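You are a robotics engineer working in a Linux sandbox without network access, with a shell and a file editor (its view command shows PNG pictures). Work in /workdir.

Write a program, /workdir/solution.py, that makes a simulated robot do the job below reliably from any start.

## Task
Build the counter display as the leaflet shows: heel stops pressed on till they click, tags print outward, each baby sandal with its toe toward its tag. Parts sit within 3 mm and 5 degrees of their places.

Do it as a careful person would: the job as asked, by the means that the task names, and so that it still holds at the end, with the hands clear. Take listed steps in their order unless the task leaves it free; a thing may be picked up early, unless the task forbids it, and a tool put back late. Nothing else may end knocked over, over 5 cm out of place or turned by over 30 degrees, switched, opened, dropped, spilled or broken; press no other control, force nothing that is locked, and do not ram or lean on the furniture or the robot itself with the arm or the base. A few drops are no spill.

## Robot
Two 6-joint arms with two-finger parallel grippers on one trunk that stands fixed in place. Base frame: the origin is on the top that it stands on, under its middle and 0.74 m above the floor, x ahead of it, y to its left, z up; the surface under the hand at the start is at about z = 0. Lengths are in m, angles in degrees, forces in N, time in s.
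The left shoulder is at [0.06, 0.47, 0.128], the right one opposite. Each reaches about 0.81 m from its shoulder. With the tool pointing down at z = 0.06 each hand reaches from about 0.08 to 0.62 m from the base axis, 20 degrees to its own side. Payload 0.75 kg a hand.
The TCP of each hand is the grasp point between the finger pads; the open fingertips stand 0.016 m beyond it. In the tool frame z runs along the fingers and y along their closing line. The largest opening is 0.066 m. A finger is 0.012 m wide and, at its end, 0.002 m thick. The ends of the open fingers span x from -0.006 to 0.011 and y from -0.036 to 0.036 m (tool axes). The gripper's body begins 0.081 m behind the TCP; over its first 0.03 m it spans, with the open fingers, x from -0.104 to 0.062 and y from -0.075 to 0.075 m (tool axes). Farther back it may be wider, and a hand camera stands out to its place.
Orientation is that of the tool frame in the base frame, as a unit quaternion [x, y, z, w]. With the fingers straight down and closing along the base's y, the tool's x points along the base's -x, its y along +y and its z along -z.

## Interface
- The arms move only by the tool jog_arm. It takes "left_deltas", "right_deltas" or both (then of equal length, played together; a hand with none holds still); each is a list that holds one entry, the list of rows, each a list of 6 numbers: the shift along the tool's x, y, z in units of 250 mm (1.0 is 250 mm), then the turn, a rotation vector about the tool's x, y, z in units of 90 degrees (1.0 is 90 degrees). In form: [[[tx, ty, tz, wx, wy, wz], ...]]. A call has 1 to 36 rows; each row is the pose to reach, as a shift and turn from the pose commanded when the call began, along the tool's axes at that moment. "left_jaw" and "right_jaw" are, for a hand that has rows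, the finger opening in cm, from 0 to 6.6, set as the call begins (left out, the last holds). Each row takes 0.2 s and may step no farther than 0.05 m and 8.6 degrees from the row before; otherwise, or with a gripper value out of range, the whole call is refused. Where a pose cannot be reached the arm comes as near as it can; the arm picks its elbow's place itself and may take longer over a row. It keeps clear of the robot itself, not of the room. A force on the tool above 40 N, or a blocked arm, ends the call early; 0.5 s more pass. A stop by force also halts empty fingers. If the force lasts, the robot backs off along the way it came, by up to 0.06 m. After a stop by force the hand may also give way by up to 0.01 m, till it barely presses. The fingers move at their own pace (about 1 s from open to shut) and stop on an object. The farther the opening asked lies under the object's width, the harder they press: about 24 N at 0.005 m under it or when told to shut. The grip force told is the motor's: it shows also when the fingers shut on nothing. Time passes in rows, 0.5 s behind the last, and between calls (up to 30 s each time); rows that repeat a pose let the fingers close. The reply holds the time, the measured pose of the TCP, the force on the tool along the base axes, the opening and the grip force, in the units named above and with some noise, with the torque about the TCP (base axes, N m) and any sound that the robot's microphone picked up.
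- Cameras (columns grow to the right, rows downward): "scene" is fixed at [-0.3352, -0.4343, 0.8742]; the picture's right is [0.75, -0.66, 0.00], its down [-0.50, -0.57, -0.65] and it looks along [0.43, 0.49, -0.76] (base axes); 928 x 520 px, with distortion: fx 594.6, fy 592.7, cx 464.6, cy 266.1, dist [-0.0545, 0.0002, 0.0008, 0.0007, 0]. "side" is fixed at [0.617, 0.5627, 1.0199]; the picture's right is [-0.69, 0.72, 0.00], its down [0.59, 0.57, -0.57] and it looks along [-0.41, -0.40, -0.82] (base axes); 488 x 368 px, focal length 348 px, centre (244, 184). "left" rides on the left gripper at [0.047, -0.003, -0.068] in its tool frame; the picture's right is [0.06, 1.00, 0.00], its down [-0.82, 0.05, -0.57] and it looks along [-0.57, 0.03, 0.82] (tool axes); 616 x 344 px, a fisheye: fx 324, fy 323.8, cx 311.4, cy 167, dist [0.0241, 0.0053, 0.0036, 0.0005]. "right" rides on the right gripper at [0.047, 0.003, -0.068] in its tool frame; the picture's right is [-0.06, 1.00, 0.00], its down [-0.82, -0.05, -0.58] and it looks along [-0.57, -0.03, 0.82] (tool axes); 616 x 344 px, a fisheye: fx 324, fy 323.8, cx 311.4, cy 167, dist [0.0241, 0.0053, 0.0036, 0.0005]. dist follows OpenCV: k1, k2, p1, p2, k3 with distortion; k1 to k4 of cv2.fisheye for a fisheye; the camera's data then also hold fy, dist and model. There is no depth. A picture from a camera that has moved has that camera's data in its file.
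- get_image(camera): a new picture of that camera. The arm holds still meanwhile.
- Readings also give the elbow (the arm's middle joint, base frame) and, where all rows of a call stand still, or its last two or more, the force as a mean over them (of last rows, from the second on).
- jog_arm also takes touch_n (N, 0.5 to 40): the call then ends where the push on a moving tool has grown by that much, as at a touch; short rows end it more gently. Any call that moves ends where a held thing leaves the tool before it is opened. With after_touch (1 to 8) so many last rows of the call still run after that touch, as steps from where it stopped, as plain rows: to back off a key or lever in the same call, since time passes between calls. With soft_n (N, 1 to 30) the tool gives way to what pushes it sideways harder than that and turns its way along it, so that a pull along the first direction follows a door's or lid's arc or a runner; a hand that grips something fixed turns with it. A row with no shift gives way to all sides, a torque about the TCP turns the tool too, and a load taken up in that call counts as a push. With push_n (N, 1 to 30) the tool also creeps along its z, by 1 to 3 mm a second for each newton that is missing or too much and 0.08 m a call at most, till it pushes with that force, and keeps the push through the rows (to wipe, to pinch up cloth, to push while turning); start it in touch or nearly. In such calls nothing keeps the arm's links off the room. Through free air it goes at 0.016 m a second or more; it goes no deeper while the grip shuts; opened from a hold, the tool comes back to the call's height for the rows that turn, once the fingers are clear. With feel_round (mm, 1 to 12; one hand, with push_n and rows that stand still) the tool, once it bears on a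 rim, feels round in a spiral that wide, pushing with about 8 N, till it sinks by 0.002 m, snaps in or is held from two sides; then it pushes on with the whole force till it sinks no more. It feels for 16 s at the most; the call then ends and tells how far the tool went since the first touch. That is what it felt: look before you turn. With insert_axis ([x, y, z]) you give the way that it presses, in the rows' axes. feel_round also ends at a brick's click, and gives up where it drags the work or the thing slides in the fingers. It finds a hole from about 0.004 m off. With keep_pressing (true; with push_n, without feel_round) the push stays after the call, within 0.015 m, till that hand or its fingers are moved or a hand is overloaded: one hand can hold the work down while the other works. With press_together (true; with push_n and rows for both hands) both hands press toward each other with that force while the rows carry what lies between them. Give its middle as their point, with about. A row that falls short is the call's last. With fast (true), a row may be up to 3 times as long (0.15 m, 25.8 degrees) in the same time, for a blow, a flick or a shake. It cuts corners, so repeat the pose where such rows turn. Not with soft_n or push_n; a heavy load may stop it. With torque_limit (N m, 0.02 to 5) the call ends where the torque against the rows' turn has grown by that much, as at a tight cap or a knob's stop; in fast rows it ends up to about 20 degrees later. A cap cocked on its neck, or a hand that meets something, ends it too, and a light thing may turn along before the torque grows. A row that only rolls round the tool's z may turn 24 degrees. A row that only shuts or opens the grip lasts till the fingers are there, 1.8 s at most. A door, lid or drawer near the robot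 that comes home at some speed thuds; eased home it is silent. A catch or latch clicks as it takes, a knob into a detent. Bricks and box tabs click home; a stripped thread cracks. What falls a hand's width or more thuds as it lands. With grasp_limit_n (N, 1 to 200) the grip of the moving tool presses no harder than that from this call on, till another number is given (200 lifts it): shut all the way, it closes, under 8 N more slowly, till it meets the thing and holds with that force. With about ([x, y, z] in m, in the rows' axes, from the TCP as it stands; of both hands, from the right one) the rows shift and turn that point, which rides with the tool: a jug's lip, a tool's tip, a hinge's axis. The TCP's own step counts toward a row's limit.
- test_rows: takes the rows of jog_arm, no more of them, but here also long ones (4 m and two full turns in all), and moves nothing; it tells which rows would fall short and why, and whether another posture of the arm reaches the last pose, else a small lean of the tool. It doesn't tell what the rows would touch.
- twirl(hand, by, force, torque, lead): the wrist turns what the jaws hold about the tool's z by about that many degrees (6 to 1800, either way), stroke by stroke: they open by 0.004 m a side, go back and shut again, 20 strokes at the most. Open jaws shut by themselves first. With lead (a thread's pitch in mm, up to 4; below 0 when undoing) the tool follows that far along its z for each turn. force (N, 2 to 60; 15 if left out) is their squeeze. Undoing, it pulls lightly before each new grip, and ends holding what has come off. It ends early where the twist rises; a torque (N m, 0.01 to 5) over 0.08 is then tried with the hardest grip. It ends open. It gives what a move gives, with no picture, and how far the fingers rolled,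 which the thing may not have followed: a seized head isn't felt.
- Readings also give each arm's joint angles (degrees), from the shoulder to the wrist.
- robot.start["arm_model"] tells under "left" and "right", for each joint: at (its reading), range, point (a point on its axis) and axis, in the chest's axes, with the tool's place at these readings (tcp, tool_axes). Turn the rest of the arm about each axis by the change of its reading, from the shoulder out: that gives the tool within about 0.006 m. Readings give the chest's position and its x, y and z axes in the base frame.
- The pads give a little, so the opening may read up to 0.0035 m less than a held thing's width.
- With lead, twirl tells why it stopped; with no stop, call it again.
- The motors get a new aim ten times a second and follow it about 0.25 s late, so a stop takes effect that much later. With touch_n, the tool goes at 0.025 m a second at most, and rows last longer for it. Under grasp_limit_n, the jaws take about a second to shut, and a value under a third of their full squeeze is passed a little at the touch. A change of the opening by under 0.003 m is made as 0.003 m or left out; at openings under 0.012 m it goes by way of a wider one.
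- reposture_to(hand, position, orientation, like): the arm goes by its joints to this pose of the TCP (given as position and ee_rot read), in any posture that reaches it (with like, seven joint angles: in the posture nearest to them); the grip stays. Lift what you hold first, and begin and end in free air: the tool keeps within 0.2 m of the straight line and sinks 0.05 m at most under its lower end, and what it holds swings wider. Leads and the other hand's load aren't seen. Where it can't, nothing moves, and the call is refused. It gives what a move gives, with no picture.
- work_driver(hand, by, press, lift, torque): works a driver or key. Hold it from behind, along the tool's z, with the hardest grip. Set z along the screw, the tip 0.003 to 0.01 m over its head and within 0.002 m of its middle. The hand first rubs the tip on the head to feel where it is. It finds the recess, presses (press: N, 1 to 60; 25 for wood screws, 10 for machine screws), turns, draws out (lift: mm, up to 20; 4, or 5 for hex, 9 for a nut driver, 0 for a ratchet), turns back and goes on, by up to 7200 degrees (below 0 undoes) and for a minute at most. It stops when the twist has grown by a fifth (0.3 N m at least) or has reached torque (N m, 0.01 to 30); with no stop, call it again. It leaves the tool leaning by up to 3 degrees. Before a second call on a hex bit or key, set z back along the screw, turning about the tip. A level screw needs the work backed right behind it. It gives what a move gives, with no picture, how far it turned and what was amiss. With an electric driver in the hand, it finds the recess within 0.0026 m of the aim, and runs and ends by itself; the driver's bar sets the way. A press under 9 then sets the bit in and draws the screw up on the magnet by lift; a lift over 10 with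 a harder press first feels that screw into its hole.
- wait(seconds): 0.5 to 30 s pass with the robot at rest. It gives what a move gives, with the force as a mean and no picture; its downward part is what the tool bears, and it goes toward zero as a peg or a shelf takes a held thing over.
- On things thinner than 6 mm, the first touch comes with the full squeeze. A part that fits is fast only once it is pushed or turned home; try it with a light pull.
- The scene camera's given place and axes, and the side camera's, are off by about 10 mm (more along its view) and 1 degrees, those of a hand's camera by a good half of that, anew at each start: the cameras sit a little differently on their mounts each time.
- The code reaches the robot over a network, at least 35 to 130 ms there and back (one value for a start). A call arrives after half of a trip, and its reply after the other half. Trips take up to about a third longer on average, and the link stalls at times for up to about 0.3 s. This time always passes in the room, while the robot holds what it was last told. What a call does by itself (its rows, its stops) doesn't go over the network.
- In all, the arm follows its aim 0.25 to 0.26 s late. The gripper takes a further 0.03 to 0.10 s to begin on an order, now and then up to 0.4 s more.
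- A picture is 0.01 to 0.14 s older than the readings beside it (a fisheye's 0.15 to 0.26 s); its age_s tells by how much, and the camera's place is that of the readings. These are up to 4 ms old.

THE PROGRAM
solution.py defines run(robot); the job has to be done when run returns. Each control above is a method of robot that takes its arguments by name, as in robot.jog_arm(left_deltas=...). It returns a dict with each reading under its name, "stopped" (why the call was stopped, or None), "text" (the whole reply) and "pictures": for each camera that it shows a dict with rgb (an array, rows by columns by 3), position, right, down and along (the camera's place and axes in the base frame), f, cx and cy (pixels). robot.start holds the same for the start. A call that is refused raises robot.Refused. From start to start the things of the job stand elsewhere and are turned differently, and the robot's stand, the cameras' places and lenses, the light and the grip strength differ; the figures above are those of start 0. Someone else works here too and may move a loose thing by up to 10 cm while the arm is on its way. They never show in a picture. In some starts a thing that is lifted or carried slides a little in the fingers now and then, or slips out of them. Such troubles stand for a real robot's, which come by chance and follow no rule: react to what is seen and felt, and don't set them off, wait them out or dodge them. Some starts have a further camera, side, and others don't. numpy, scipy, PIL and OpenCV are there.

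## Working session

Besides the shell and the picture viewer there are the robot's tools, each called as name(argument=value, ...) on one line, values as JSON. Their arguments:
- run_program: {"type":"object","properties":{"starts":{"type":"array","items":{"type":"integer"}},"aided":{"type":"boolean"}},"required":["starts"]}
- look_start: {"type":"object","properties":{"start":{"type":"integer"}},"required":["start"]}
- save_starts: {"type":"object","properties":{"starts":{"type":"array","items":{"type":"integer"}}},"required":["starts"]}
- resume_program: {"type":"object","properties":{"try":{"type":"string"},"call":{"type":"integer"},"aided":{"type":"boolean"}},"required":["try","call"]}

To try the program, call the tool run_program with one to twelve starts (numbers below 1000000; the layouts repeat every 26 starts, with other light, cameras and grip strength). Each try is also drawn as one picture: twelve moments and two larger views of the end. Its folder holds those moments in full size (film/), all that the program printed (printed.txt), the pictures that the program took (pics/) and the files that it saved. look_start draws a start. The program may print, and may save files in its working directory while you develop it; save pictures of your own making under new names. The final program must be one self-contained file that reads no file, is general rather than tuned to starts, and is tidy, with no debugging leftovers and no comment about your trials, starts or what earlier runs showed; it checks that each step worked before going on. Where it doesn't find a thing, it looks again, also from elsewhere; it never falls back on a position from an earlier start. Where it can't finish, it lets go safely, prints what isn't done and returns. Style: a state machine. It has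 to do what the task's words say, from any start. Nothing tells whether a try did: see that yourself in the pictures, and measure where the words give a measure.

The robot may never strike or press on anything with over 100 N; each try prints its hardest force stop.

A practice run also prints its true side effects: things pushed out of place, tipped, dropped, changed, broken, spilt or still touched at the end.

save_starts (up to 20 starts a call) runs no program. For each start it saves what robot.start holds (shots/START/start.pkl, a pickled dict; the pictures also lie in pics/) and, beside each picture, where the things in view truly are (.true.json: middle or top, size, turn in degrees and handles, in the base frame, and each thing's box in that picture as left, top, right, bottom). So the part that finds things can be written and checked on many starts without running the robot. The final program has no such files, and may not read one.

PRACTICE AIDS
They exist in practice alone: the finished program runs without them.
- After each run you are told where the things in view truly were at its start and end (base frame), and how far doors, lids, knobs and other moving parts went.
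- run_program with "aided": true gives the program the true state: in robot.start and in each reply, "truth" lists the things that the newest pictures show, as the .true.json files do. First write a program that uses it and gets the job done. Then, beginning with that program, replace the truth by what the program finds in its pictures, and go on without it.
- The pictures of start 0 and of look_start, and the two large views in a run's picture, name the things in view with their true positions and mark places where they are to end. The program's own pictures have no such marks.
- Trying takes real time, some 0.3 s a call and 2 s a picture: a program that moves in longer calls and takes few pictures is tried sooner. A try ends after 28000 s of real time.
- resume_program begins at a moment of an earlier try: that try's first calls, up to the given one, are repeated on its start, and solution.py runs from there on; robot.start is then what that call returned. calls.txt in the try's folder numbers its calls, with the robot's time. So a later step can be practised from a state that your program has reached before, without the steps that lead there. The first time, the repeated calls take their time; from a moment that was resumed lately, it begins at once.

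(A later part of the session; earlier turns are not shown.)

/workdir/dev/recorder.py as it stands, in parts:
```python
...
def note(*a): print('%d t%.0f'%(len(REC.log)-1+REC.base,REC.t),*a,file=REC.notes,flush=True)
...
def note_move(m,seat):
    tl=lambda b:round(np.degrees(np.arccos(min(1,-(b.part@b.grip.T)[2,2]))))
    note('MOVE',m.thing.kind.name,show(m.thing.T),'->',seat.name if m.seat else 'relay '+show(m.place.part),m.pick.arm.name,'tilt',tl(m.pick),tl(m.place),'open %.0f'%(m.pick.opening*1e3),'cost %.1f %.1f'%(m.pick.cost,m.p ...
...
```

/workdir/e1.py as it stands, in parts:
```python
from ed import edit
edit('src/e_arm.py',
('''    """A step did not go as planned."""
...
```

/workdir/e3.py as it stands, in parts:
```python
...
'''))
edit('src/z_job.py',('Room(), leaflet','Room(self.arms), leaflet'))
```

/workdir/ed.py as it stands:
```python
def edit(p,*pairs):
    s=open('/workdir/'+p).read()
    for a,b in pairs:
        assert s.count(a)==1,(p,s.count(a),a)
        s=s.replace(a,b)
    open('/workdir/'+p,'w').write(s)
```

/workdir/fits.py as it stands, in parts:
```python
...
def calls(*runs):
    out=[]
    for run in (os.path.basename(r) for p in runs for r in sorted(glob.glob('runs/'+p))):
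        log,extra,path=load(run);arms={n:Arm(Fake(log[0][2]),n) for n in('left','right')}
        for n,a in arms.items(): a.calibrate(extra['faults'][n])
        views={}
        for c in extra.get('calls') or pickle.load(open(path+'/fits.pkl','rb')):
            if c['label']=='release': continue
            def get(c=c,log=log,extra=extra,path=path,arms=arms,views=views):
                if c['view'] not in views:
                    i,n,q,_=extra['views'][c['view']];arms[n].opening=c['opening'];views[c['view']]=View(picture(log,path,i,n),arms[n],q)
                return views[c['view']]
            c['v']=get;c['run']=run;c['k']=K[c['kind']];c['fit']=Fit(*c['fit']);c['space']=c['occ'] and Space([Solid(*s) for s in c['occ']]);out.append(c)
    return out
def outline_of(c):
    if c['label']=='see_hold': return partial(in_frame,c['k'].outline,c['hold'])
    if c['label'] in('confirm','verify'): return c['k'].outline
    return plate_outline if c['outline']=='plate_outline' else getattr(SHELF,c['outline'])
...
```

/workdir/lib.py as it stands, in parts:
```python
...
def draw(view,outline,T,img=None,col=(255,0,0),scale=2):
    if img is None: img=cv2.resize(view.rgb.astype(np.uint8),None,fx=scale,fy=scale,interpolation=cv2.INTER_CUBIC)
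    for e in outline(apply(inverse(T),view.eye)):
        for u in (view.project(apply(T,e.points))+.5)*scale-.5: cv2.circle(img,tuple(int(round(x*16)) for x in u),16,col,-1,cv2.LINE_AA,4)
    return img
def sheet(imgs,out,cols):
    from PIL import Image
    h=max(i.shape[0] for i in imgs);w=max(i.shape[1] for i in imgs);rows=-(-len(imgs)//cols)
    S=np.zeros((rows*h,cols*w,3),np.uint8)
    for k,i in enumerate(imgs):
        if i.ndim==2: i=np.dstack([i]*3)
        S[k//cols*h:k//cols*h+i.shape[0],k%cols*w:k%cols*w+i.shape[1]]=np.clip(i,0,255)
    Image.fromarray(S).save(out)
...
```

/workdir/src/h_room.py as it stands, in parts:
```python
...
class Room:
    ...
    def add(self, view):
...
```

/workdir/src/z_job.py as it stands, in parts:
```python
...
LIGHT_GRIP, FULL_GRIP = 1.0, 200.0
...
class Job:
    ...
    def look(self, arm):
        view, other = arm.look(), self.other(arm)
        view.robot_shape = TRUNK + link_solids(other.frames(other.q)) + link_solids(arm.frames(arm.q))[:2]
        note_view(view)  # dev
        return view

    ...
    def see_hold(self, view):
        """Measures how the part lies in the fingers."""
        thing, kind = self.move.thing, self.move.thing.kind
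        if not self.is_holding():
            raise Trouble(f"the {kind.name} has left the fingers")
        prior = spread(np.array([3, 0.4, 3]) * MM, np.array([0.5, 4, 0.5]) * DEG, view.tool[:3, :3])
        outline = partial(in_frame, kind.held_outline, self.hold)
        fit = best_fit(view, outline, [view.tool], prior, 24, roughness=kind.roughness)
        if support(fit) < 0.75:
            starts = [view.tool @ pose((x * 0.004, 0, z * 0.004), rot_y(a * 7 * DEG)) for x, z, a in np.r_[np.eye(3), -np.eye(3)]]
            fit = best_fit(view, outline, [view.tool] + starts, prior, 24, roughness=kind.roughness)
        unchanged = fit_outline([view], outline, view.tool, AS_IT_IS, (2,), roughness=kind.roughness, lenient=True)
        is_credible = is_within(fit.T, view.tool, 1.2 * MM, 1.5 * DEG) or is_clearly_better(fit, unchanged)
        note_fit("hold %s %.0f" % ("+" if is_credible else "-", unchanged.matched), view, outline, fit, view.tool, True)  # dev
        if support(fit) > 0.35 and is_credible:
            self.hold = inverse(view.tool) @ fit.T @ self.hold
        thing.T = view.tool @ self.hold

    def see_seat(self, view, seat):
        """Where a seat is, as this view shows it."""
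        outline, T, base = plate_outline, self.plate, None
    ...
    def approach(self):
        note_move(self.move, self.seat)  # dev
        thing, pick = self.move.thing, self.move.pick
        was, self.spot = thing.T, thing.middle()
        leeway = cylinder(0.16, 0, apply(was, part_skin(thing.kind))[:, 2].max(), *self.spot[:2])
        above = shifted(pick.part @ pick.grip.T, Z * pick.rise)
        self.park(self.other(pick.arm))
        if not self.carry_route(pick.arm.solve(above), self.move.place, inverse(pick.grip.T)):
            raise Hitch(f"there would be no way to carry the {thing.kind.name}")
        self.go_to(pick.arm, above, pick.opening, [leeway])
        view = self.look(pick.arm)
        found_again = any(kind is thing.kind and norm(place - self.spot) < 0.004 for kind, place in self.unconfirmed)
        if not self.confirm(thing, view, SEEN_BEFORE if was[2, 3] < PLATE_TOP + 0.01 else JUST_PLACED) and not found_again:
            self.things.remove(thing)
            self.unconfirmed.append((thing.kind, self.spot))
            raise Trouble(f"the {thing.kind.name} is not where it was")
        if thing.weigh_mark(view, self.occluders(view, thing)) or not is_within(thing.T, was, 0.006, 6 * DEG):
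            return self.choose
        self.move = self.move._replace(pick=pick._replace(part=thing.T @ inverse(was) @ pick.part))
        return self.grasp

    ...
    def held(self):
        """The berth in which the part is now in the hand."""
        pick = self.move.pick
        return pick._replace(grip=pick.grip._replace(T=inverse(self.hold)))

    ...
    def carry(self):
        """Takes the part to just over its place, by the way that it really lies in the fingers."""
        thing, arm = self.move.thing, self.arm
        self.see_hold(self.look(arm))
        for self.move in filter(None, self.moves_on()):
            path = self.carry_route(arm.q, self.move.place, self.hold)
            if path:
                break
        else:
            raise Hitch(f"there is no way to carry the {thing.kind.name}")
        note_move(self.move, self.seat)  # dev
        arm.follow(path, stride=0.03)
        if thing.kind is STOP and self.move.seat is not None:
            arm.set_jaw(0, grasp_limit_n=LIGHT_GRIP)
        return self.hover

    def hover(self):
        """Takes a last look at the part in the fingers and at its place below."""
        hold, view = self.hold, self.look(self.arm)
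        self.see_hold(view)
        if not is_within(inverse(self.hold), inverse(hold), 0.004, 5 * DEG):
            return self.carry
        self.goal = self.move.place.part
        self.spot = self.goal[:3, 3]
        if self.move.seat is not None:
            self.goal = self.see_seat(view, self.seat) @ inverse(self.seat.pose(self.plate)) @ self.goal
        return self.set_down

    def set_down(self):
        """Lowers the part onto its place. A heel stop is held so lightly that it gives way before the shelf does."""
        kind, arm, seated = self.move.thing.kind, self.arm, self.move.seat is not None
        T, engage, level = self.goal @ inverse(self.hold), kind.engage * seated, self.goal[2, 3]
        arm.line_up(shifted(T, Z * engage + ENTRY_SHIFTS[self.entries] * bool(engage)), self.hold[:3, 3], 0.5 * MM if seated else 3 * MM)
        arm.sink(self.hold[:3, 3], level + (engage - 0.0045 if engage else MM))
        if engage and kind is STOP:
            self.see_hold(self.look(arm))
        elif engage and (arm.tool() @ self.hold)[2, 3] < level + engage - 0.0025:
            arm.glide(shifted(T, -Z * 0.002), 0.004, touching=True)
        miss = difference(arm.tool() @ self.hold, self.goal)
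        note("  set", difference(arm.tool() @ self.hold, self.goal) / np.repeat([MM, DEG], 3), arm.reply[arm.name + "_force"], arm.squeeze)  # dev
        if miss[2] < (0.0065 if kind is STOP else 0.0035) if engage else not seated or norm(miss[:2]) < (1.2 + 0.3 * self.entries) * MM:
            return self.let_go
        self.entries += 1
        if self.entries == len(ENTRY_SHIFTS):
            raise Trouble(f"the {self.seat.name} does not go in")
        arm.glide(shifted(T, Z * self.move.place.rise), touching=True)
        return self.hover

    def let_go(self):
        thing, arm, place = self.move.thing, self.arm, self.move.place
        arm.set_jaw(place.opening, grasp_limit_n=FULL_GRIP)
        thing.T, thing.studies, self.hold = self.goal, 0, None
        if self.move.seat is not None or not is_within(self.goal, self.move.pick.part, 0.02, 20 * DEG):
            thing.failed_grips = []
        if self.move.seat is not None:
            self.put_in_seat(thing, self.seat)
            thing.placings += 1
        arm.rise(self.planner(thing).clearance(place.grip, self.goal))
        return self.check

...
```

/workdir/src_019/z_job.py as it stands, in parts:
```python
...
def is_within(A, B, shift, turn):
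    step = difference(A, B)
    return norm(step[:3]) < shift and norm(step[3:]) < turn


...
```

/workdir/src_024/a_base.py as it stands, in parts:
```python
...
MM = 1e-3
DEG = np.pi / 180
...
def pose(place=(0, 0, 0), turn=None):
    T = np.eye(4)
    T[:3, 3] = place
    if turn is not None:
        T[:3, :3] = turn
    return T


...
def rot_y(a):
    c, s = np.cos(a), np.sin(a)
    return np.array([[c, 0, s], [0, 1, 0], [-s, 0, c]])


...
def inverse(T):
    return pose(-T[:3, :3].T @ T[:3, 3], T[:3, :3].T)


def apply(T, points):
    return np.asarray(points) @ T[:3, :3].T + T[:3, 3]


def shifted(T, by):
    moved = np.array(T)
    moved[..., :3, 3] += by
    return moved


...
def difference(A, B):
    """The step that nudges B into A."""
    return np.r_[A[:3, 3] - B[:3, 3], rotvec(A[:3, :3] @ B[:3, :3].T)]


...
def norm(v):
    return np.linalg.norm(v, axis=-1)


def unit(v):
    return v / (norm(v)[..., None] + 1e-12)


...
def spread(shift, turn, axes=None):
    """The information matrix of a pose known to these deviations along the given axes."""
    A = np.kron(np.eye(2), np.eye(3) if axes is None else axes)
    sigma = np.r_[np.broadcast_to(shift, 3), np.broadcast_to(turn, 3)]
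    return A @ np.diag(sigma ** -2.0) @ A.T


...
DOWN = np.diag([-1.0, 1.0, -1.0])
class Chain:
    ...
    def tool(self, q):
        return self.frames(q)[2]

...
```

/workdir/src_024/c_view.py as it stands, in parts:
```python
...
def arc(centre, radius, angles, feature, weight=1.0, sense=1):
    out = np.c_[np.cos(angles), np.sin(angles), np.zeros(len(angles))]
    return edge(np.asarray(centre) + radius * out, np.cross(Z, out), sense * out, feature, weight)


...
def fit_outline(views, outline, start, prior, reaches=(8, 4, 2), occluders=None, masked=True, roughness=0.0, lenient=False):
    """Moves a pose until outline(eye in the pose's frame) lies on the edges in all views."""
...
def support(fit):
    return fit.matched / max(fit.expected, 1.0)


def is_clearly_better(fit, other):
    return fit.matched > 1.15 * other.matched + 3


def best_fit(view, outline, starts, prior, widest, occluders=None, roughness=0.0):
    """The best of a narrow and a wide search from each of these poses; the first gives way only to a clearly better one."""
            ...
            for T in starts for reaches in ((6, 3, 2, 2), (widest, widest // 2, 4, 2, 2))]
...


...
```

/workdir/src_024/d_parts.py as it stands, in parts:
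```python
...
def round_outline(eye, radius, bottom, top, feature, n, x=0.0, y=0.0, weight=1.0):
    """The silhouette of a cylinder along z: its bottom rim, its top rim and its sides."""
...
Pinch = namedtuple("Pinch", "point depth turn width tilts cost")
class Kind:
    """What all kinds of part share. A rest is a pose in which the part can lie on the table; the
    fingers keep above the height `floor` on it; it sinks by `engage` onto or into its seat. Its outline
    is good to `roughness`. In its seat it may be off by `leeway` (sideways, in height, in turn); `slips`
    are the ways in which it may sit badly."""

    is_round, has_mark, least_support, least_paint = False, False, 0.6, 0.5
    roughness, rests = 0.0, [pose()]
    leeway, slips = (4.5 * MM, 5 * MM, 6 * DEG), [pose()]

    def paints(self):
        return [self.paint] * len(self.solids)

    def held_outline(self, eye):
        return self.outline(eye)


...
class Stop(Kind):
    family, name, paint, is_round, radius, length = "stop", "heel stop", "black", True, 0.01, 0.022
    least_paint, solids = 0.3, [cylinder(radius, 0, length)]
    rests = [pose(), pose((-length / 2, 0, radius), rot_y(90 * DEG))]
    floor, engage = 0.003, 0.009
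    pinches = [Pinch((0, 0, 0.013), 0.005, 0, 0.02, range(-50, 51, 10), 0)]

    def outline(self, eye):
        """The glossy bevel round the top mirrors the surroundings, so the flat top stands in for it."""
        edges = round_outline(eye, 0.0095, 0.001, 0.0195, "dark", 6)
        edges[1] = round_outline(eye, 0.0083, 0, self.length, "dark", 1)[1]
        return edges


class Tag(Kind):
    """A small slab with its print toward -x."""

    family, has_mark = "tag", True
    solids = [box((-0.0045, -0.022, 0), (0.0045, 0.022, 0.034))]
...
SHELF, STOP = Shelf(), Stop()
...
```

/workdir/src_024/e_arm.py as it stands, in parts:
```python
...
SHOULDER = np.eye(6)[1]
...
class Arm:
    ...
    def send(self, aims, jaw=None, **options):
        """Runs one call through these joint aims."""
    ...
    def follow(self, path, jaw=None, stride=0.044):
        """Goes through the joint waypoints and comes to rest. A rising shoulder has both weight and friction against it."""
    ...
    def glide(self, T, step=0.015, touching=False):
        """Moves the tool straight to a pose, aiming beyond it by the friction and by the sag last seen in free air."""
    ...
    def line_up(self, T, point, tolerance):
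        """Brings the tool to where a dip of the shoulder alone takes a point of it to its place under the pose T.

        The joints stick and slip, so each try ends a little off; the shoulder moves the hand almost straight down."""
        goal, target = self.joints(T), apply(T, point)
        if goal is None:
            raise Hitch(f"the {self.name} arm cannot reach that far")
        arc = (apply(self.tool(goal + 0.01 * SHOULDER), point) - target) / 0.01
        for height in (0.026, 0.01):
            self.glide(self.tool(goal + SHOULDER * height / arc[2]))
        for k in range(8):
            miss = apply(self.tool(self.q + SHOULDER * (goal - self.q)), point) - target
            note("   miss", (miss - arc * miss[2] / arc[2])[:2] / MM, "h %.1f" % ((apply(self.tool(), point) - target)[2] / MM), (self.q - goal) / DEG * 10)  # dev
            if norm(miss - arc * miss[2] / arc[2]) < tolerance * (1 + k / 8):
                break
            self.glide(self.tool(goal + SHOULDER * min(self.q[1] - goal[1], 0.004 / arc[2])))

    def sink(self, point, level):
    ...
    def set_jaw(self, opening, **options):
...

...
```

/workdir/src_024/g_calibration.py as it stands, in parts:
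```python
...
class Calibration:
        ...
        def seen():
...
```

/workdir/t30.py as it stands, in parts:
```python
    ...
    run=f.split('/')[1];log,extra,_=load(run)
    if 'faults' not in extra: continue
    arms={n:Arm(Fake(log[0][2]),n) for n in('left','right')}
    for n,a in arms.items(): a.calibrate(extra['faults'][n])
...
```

```bash
cd /workdir; cat > e4.py <<'EOF'
from ed import edit
edit('src/d_parts.py',
('''        edges[1] = round_outline(eye, 0.0083, 0, self.length, "dark", 1)[1]
        return edges
''','''        edges[1] = round_outline(eye, 0.0083, 0, self.length, "dark", 1)[1]
        return edges

    def held_outline(self, eye):
        """From close by the near rim of the top shows too, which tells how the stop leans."""
        rim = arc((0, 0, self.length), 0.0083, np.arctan2(eye[1], eye[0]) + np.linspace(-60, 60, 7) * DEG, "light")
        return self.outline(eye) + [rim] * bool(eye[2] > self.length + 0.006)
'''))
EOF
python3 e4.py; cat > t36.py <<'EOF'
exec(open('fits.py').read())
def fit_hold(view,kind,hold):
    prior=spread(np.array([3,.4,3])*MM,np.array([.5,10,.5])*DEG,view.tool[:3,:3])
    outline=partial(in_frame,kind.held_outline,hold)
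    fit=best_fit(view,outline,[view.tool],prior,24);wide=support(fit)<.8
    if wide:
        starts=[view.tool@pose(hold[:3,2]*lift,rot_y(a*DEG)) for lift in(0,.003,.006) for a in(0,-12,12,-24,24)]
        fit=best_fit(view,outline,starts,prior,24)
    un=fit_outline([view],outline,view.tool,spread(.2*MM,.2*DEG),(2,),lenient=True)
    return fit,un,outline,wide
ims=[];seen=set()
for c in calls('020*','022*','024*'):
    if c['label']=='see_hold' and c['kind']=='heel stop' and (c['run'],c['view']) not in seen:
        seen.add((c['run'],c['view']));v=c['v']();fit,un,outline,wide=fit_hold(v,STOP,c['hold'])
        d=difference(inverse(v.tool)@fit.T@c['hold'],c['hold']);d=np.r_[d[:3]@c['hold'][:3,:3],d[3:]]/U
        txt='%s %d %.0f/%.0f un %.0f %s'%(c['run'][9:],c['view'],fit.matched,fit.expected,un.matched,'W'*wide)
        if norm(d[:3])>1.2 or abs(d[4])>3 or support(fit)<.7:
            print(txt,'side %.1f up %.1f rot %.1f'%(norm(d[:2]),d[2],d[4]))
            im=cv2.resize((255*(v.rgb/255)**.6).astype(np.uint8),None,fx=2,fy=2,interpolation=cv2.INTER_CUBIC)
            im=draw(v,outline,fit.T,im,(0,255,0))[140:440,480:720].copy();cv2.putText(im,txt,(2,14),0,.5,(255,255,0),1);ims.append(im)
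print(len(seen),len(ims));sheet(ims,'v/a.png',8)
EOF
python3 t36.py
```

```text
Traceback (most recent call last):
  File "/workdir/t36.py", line 12, in <module>
    for c in calls('020*','022*','024*'):
             ~~~~~^^^^^^^^^^^^^^^^^^^^^^
  File "<string>", line 8, in calls
KeyError: 'faults'
```

View /workdir/v/a.png

```text
The path /workdir/v/a.png does not exist. Please provide a valid path.
```

```bash
cd /workdir; python3 - <<'EOF'
from ed import edit
edit('fits.py',("        for n,a in arms.items(): a.calibrate","        if 'faults' not in extra: continue\n        for n,a in arms.items(): a.calibrate"),("c['k'].outline,c['hold']","c['k'].held_outline,c['hold']"))
EOF
python3 t36.py
```

```text
Traceback (most recent call last):
  File "/workdir/t36.py", line 16, in <module>
    txt='%s %d %.0f/%.0f un %.0f %s'%(c['run'][9:],c['view'],fit.matched,fit.expected,un.matched,'W'*wide)
                                                                                                 ~~~^~~~~
TypeError: can't multiply sequence by non-int of type 'numpy.bool'
```

View /workdir/v/a.png

```text
The path /workdir/v/a.png does not exist. Please provide a valid path.
```

```bash
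cd /workdir; sed -i "s/'W'\*wide/'W'*int(wide)/" t36.py; python3 t36.py
```

```text
108 76 23/23 un 20  side 1.2 up 0.5 rot 1.7
108 85 13/25 un 10 W side 0.9 up -0.2 rot 5.4
111 75 17/20 un 13  side 0.5 up -1.3 rot 2.1
111 76 15/19 un 11 W side 1.6 up -2.3 rot 0.6
111 81 16/19 un 12  side 0.4 up -1.2 rot 3.2
111 86 17/20 un 14  side 0.1 up -1.2 rot 2.4
111 87 15/20 un 12 W side 1.6 up -2.0 rot 0.1
111 92 14/20 un 12 W side 0.3 up -1.1 rot 3.8
113 36 23/23 un 15  side 0.1 up -0.3 rot 3.2
113 86 13/19 un 12 W side 0.1 up -0.4 rot 1.5
113 87 19/23 un 10  side 0.1 up -1.0 rot 4.6
113 99 23/23 un 16  side 0.1 up -0.2 rot 3.5
113 100 17/23 un 10 W side 0.5 up -0.7 rot 3.5
113 106 14/22 un 11 W side 0.3 up -1.2 rot 2.4
113 107 17/22 un 12 W side 0.3 up -1.3 rot 2.5
105 73 20/23 un 14  side 0.2 up -0.7 rot 3.1
105 82 14/18 un 9 W side 1.4 up -1.9 rot 1.3
105 83 17/23 un 12 W side 0.6 up -1.3 rot 2.3
105 84 22/23 un 4 W side 3.2 up 2.9 rot 21.2
105 85 20/23 un 13  side 0.7 up -2.5 rot 16.5
105 86 15/18 un 2  side 1.0 up -3.7 rot -1.2
105 91 22/25 un 16  side 0.7 up -0.1 rot 3.6
105 92 23/25 un 18  side 1.1 up 0.5 rot 1.8
105 93 11/25 un 5 W side 4.3 up 3.4 rot -2.3
107 93 23/24 un 13  side 1.3 up 1.0 rot 1.6
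107 95 13/16 un 5  side 2.9 up 2.0 rot 16.2
107 101 23/24 un 15  side 0.5 up -0.0 rot 3.2
107 107 18/21 un 12  side 0.6 up 3.8 rot 2.4
107 108 18/22 un 12  side 0.6 up 3.6 rot 2.4
107 109 16/21 un 12 W side 0.4 up 6.8 rot 2.7
107 112 21/23 un 18  side 0.3 up -1.3 rot 3.3
107 113 22/24 un 18  side 0.1 up -0.4 rot 3.3
107 114 22/24 un 17  side 0.2 up -0.7 rot 3.2
123 77 17/22 un 3 W side 0.1 up -1.8 rot 4.0
123 80 13/20 un 10 W side 1.0 up 0.2 rot -2.5
123 81 16/22 un 9 W side 0.6 up -0.5 rot 3.5
123 82 14/22 un 11 W side 0.1 up -0.9 rot 3.5
123 92 13/21 un 11 W side 0.2 up -0.9 rot 3.9
123 99 24/25 un 18  side 0.7 up 0.1 rot 3.1
123 100 18/23 un 3 W side 0.6 up 2.6 rot -2.8
131 77 21/23 un 15  side 0.2 up -0.1 rot 3.1
131 86 12/19 un 11 W side 0.6 up -0.5 rot 1.8
131 88 13/20 un 14 W side 0.1 up 0.3 rot -0.9
131 93 20/25 un 21  side 0.1 up -0.7 rot 3.1
131 95 22/25 un 16  side 1.4 up 0.6 rot 2.7
136 77 17/21 un 13  side 0.1 up -1.3 rot 4.7
136 84 24/24 un 19  side 0.7 up 0.1 rot 3.3
136 92 17/21 un 5  side 4.7 up 2.3 rot -18.1
138 83 12/18 un 11 W side 0.4 up 0.5 rot -0.5
138 84 14/19 un 9 W side 1.3 up -2.0 rot 1.2
138 100 18/25 un 11 W side 0.1 up -0.2 rot 3.0
138 111 18/25 un 11 W side 0.6 up -0.0 rot 3.6
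106 52
```

View /workdir/v/a.png

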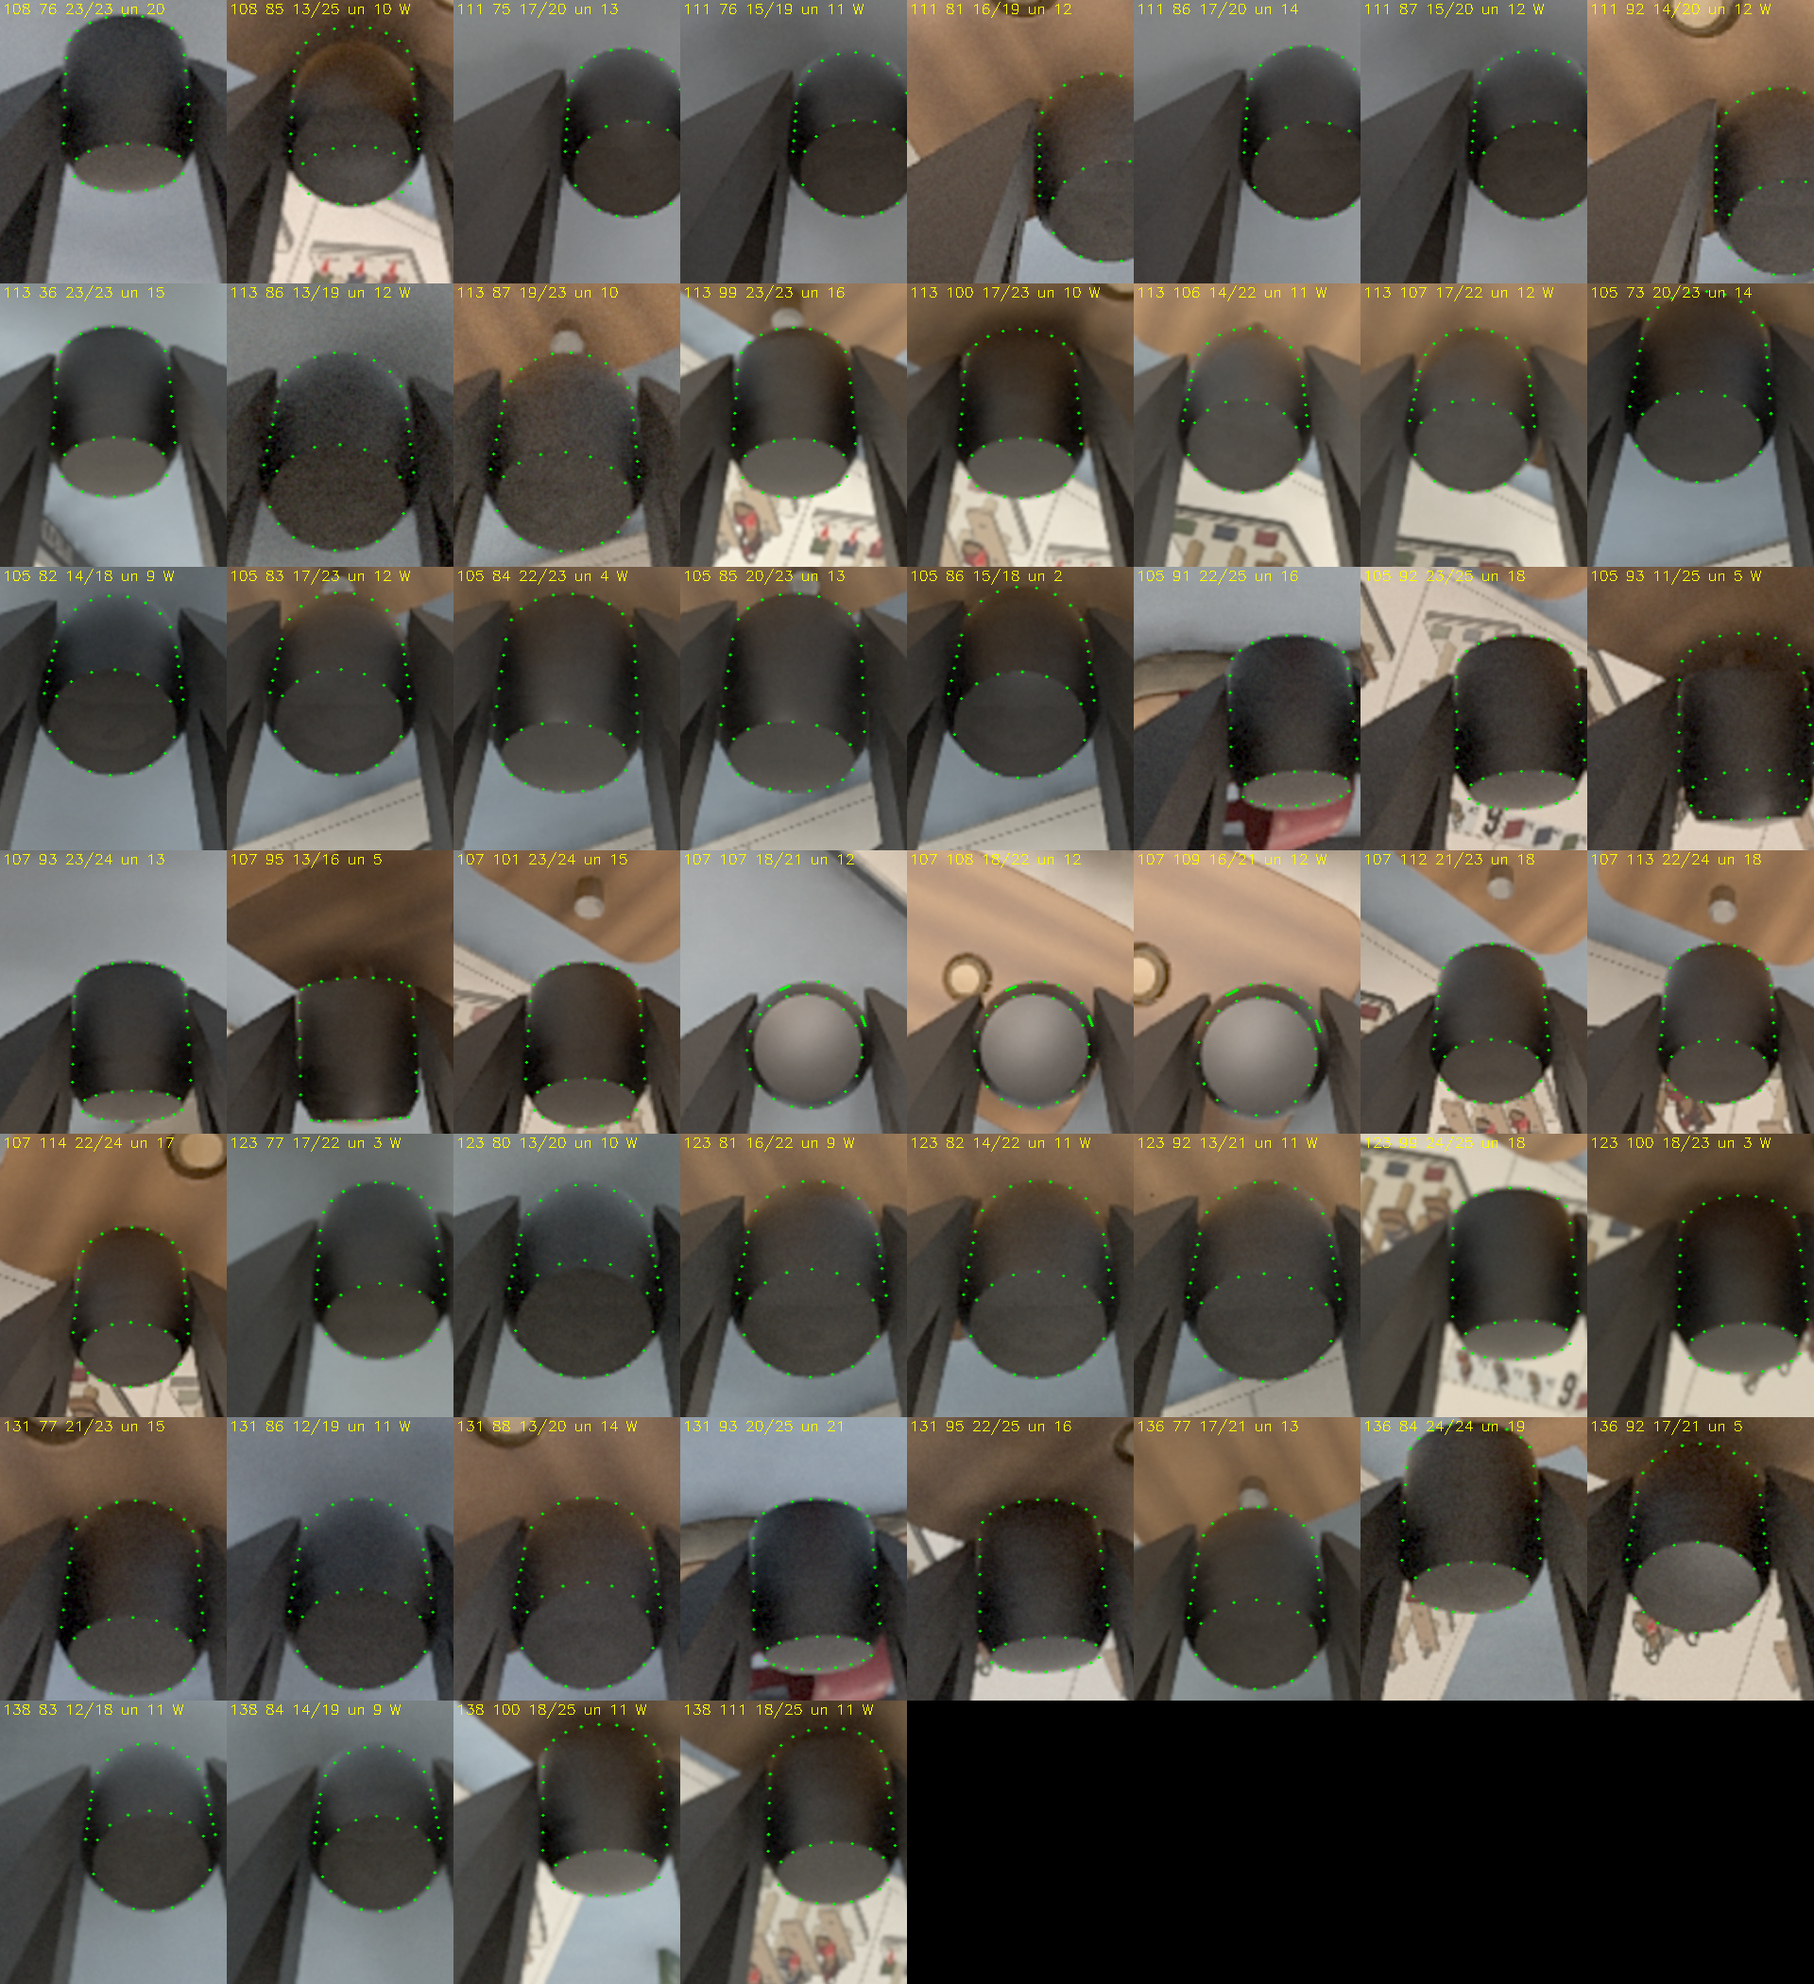

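```bash
cd /workdir; cat > t37.py <<'EOF'
exec(open('fits.py').read())
from scipy.optimize import least_squares
C=[];last=None
for c in calls('020*','022*','024*'):
    if c['label']=='see_hold' and c['kind']=='heel stop' and last=='confirm' and len(c['starts'])==1: C.append(c)
    last=c['label']
def model(p):
    rb,zb,zt,rt,h,rn=p*MM
    def outline(eye):
        e=round_outline(eye,rb,zb,zt,'dark',6);e[1]=round_outline(eye,rt,0,h,'dark',1)[1]
        return e+[arc((0,0,h),rn,np.arctan2(eye[1],eye[0])+np.linspace(-60,60,7)*DEG,'light')]*bool(eye[2]>.028)
    return outline
def evaluate(p,pr=False):
    R=[];M=[]
    for c in C:
        v=c['v']();e=apply(inverse(v.tool@c['hold']),v.eye);ang=np.degrees(np.arctan2(norm(e[:2]),e[2]-.011))
        if ang<15: continue
        f=best_fit(v,partial(in_frame,model(p),c['hold']),[v.tool],spread(np.array([3,.4,3])*MM,np.array([.5,10,.5])*DEG,v.tool[:3,:3]),24)
        d=difference(inverse(v.tool)@f.T@c['hold'],c['hold']);L=unit(apply(inverse(v.tool),v.eye)-c['hold'][:3,3])
        R.append([ang,d[:3]@c['hold'][:3,0]/MM*np.sign(c['hold'][0,0]),d[:3]@c['hold'][:3,2]/MM,d[:3]@L/MM,d[4]/DEG,support(f)])
    R=np.array(R)
    for lo,hi in((15,40),(40,55),(55,90)):
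        r=R[(R[:,0]>lo)&(R[:,0]<=hi)];print('  ',len(r),'med',np.round(np.median(r,0),2).tolist(),'sd',np.round(1.48*np.median(abs(r-np.median(r,0)),0),1)[1:5])
for p in eval(sys.argv[1]): print(p);evaluate(np.array(p,float))
for t in(-30,0,30):
    G=pose((0,0,.013),rot_y(t*DEG)@DOWN);e=apply(G,(.047,0,-.068));print(t,np.degrees(np.arctan2(abs(e[0]),e[2]-.011)))
EOF
python3 t37.py "[(9.5,1,19.5,8.3,22,8.3),(9.5,1,19.5,8,22,8),(9.7,0.7,19.5,8,22,8),(9.5,1,19.5,8.15,21.7,8.0)]"
```

```text
(9.5, 1, 19.5, 8.3, 22, 8.3)
   16 med [32.09, -0.38, -0.51, -0.62, 1.85, 0.76] sd [ 0.2  0.4  0.4  0.6]
   12 med [49.19, 0.04, 0.21, 0.27, 2.08, 0.96] sd [ 0.5  0.4  0.6  0.3]
   9 med [58.52, 0.57, 0.22, 0.57, 1.69, 1.0] sd [ 0.9  0.5  1.0  0.1]
(9.5, 1, 19.5, 8, 22, 8)
   16 med [32.09, 0.04, 0.45, 0.43, 0.56, 0.78] sd [ 0.4  0.3  0.4  0.4]
   12 med [49.19, 0.34, 0.84, 0.84, 0.56, 0.96] sd [ 0.4  0.3  0.4  0.2]
   9 med [58.52, 0.67, 0.36, 0.62, 0.49, 1.0] sd [ 0.8  0.7  1.2  0.2]
(9.7, 0.7, 19.5, 8, 22, 8)
   16 med [32.09, -0.59, 0.04, -0.25, -0.14, 0.77] sd [ 0.2  0.3  0.3  0.7]
   12 med [49.19, -0.6, 0.31, -0.15, -0.12, 0.95] sd [ 0.4  0.3  0.4  0.2]
   9 med [58.52, -0.41, 0.3, -0.12, -0.1, 1.0] sd [ 0.7  0.6  0.7  0.2]
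(9.5, 1, 19.5, 8.15, 21.7, 8.0)
   16 med [32.09, 0.07, 0.48, 0.46, 1.02, 0.78] sd [ 0.4  0.4  0.4  0.4]
   12 med [49.19, 0.67, 1.1, 1.31, 1.12, 0.96] sd [ 0.5  0.3  0.4  0.2]
   9 med [58.52, 1.25, 0.83, 1.29, 1.06, 1.0] sd [ 0.8  0.7  0.9  0.2]
-30 63.411557385852795
0 33.87853980510965
30 4.541548447400755
```

```bash
cd /workdir; cat > e5.py <<'EOF'
from ed import edit
edit('src/d_parts.py',
('''        """From close by the near rim of the top shows too, which tells how the stop leans."""
        rim = arc((0, 0, self.length), 0.0083, np.arctan2(eye[1], eye[0]) + np.linspace(-60, 60, 7) * DEG, "light")
        return self.outline(eye) + [rim] * bool(eye[2] > self.length + 0.006)
''','''        """From close by the near rim of the top shows too, which tells how the stop leans."""
        edges = round_outline(eye, 0.00962, 0.0008, 0.0195, "dark", 6)
        edges[1] = round_outline(eye, 0.008, 0, self.length, "dark", 1)[1]
        rim = arc((0, 0, self.length), 0.008, np.arctan2(eye[1], eye[0]) + np.linspace(-60, 60, 7) * DEG, "light")
        return edges + [rim] * bool(eye[2] > self.length + 0.006)
'''),
('''    floor, engage = 0.003, 0.009
    pinches = [Pinch((0, 0, 0.013), 0.005, 0, 0.02, range(-50, 51, 10), 0)]
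''','''    floor, engage, swings = 0.003, 0.009, (-24 * DEG, -12 * DEG, 12 * DEG, 24 * DEG)
    pinches = [Pinch((0, 0, 0.013), 0.005, 0, 0.02, tilts, cost) for tilts, cost in ((range(-50, 11, 10), 0), (range(20, 51, 10), 3))]
'''),
('''    are the ways in which it may sit badly."""''','''    are the ways in which it may sit badly, and `swings` are large turns that it may take in the fingers."""'''),
('''    roughness, rests = 0.0, [pose()]
''','''    roughness, rests, swings = 0.0, [pose()], ()
'''))
edit('src/e_arm.py',
('''        The joints stick and slip, so each try ends a little off; the shoulder moves the hand almost straight down."""
''','''        The joints stick and slip, so each try ends a little off; the shoulder moves the hand almost straight down.
        In the end the other joints' aims are eased back, so that none is left on the verge of slipping."""
'''),
('''        for height in (0.026, 0.01):
            self.glide(self.tool(goal + SHOULDER * height / arc[2]))
        for k in range(8):
''','''        leads, is_eased = [], False
        for height in (0.026, 0.01):
            self.glide(self.tool(goal + SHOULDER * height / arc[2]))
            leads.append(self.aim - self.q)
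        for k in range(12):
'''),
('''            if norm(miss - arc * miss[2] / arc[2]) < tolerance * (1 + k / 8):
                break
            self.glide(self.tool(goal + SHOULDER * min(self.q[1] - goal[1], 0.004 / arc[2])))
''','''            is_near = norm(miss - arc * miss[2] / arc[2]) < tolerance * (1 + k / 8 + 0.4 * is_eased)
            if is_near and is_eased:
                break
            is_eased = is_near or k == 11
            if is_eased:
                self.send([np.where(SHOULDER, self.aim, self.q + 0.5 * np.mean(leads, 0))] * 2)
                self.play *= SHOULDER
            else:
                self.glide(self.tool(goal + SHOULDER * min(self.q[1] - goal[1], 0.004 / arc[2])))
                leads.append(self.aim - self.q)
'''))
edit('src/z_job.py',
('''        """Measures how the part lies in the fingers."""''','''        """Measures how the part lies in the fingers; tells how well the picture bears that out."""'''),
('''np.array([0.5, 4, 0.5]) * DEG, view.tool[:3, :3])''','''np.array([0.5, 10 if kind.swings else 4, 0.5]) * DEG, view.tool[:3, :3])'''),
('''            fit = best_fit(view, outline, [view.tool] + starts, prior, 24, roughness=kind.roughness)
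''','''            starts += [view.tool @ pose(self.hold[:3, 2] * lift, rot_y(swing)) for swing in kind.swings for lift in (0.002, 0.005)]
            fit = best_fit(view, outline, [view.tool] + starts, prior, 24, roughness=kind.roughness)
'''),
('''        thing.T = view.tool @ self.hold

''','''        thing.T = view.tool @ self.hold
        return support(fit)

'''),
('''        thing, arm = self.move.thing, self.arm
        self.see_hold(self.look(arm))
        for self.move in''','''        thing, arm = self.move.thing, self.arm
        if arm.squeeze < 10:
            arm.set_jaw(0, grasp_limit_n=FULL_GRIP)
        self.see_hold(self.look(arm))
        for self.move in'''),
('''        note_move(self.move, self.seat)  # dev
        arm.follow(path, stride=0.03)
''','''        self.move = self.move._replace(place=self.move.place._replace(grip=self.held().grip))
        note_move(self.move, self.seat)  # dev
        arm.follow(path, stride=0.03)
'''),
('''        hold, view = self.hold, self.look(self.arm)
        self.see_hold(view)
        if not is_within(inverse(self.hold), inverse(hold), 0.004, 5 * DEG):
''','''        view = self.look(self.arm)
        self.see_hold(view)
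        if not is_within(inverse(self.hold), self.move.place.grip.T, 0.004, 5 * DEG):
'''),
('''        if engage and kind is STOP:
            self.see_hold(self.look(arm))
        elif engage and (arm.tool() @ self.hold)[2, 3] < level + engage - 0.0025:
            arm.glide(shifted(T, -Z * 0.002), 0.004, touching=True)
        miss = difference(arm.tool() @ self.hold, self.goal)
        note("  set", difference(arm.tool() @ self.hold, self.goal) / np.repeat([MM, DEG], 3), arm.reply[arm.name + "_force"], arm.squeeze)  # dev
        if miss[2] < (0.0065 if kind is STOP else 0.0035) if engage else not seated or norm(miss[:2]) < (1.2 + 0.3 * self.entries) * MM:
            return self.let_go
''','''        if engage and kind is not STOP and (arm.tool() @ self.hold)[2, 3] < level + engage - 0.0025:
            arm.glide(shifted(T, -Z * 0.002), 0.004, touching=True)
        if not seated or self.has_arrived(kind):
            return self.let_go
'''),
('''    def let_go(self):
''','''    def has_arrived(self, kind):
        """Whether the part in the fingers has found its seat; the demands ease with each try."""
        is_plain = kind is not STOP or self.see_hold(self.look(self.arm)) > 0.57 - 0.04 * self.entries
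        miss = difference(self.arm.tool() @ self.hold, self.goal)
        note("  set", miss / np.repeat([MM, DEG], 3), self.arm.reply[self.arm.name + "_force"], self.arm.squeeze)  # dev
        if kind is STOP:
            return is_plain and miss[2] < 0.0065 and norm(miss[:2]) < 0.003 and norm(miss[3:5]) < 10 * DEG
        return miss[2] < 0.0035 if kind.engage else norm(miss[:2]) < (1.2 + 0.3 * self.entries) * MM

    def let_go(self):
'''))
EOF
python3 e5.py; cat > t36.py <<'EOF'
exec(open('fits.py').read())
def fit_hold(view,kind,hold):
    prior=spread(np.array([3,.4,3])*MM,np.array([.5,10,.5])*DEG,view.tool[:3,:3])
    outline=partial(in_frame,kind.held_outline,hold)
    fit=best_fit(view,outline,[view.tool],prior,24);wide=support(fit)<.75
    if wide:
        starts = [view.tool @ pose((x * 0.004, 0, z * 0.004), rot_y(a * 7 * DEG)) for x, z, a in np.r_[np.eye(3), -np.eye(3)]]
        starts += [view.tool @ pose(hold[:3, 2] * lift, rot_y(swing)) for swing in kind.swings for lift in (0.002, 0.005)]
        fit=best_fit(view,outline,[view.tool]+starts,prior,24)
    un=fit_outline([view],outline,view.tool,spread(.2*MM,.2*DEG),(2,),lenient=True)
    return fit,un,outline,wide
seen=set();last=None
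for c in calls('020*','022*','024*'):
    if c['label']=='confirm': hold=None
    if c['label']=='see_hold' and c['kind']=='heel stop' and (c['run'],c['view']) not in seen:
        hold=c['hold'] if hold is None else hold
        seen.add((c['run'],c['view']));v=c['v']();fit,un,outline,wide=fit_hold(v,STOP,hold)
        d=difference(inverse(v.tool)@fit.T@hold,hold);d=np.r_[d[:3]@hold[:3,:3],d[3:]]/U
        ok=(is_within(fit.T,v.tool,1.2*MM,1.5*DEG) or is_clearly_better(fit,un)) and support(fit)>.35
        txt='%s %d %.0f/%.0f un %.0f %s %s'%(c['run'][9:],c['view'],fit.matched,fit.expected,un.matched,'W'*int(wide),'+' if ok else '-')
        if norm(d[:3])>1.5 or abs(d[4])>3 or support(fit)<.65: print(txt,'side %.1f up %.1f rot %.1f'%(norm(d[:2]),d[2],d[4]))
        if ok: hold=inverse(v.tool)@fit.T@hold
print(len(seen))
EOF
python3 t36.py
```

```text
108 85 15/25 un 10 W + side 0.2 up -0.7 rot 3.7
111 76 16/20 un 14  - side 1.5 up -0.9 rot -2.3
111 87 15/20 un 12  - side 1.4 up -0.8 rot -2.3
113 86 18/23 un 12 W + side 0.1 up -0.7 rot 4.6
113 88 17/23 un 14 W - side 0.5 up 0.9 rot -5.5
113 100 18/23 un 16  - side 4.2 up 2.2 rot 2.3
105 84 22/23 un 4 W + side 2.8 up 2.8 rot 19.0
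105 86 15/18 un 2 W + side 1.1 up -0.2 rot -16.7
105 93 12/25 un 5 W + side 4.1 up 3.2 rot 1.1
107 95 13/16 un 6  + side 2.8 up 1.8 rot 15.3
107 107 18/21 un 19  - side 0.3 up 5.7 rot 1.5
107 108 19/22 un 18  - side 0.3 up 4.8 rot 1.4
107 109 16/23 un 10 W + side 0.3 up 1.6 rot 1.5
123 100 18/23 un 9  + side 0.4 up 2.3 rot -6.3
131 93 21/25 un 25  - side 1.3 up -1.1 rot 2.4
136 92 16/21 un 3  + side 4.5 up 2.9 rot -21.4
138 84 12/19 un 12 W - side 1.1 up -1.0 rot -1.1
106
```

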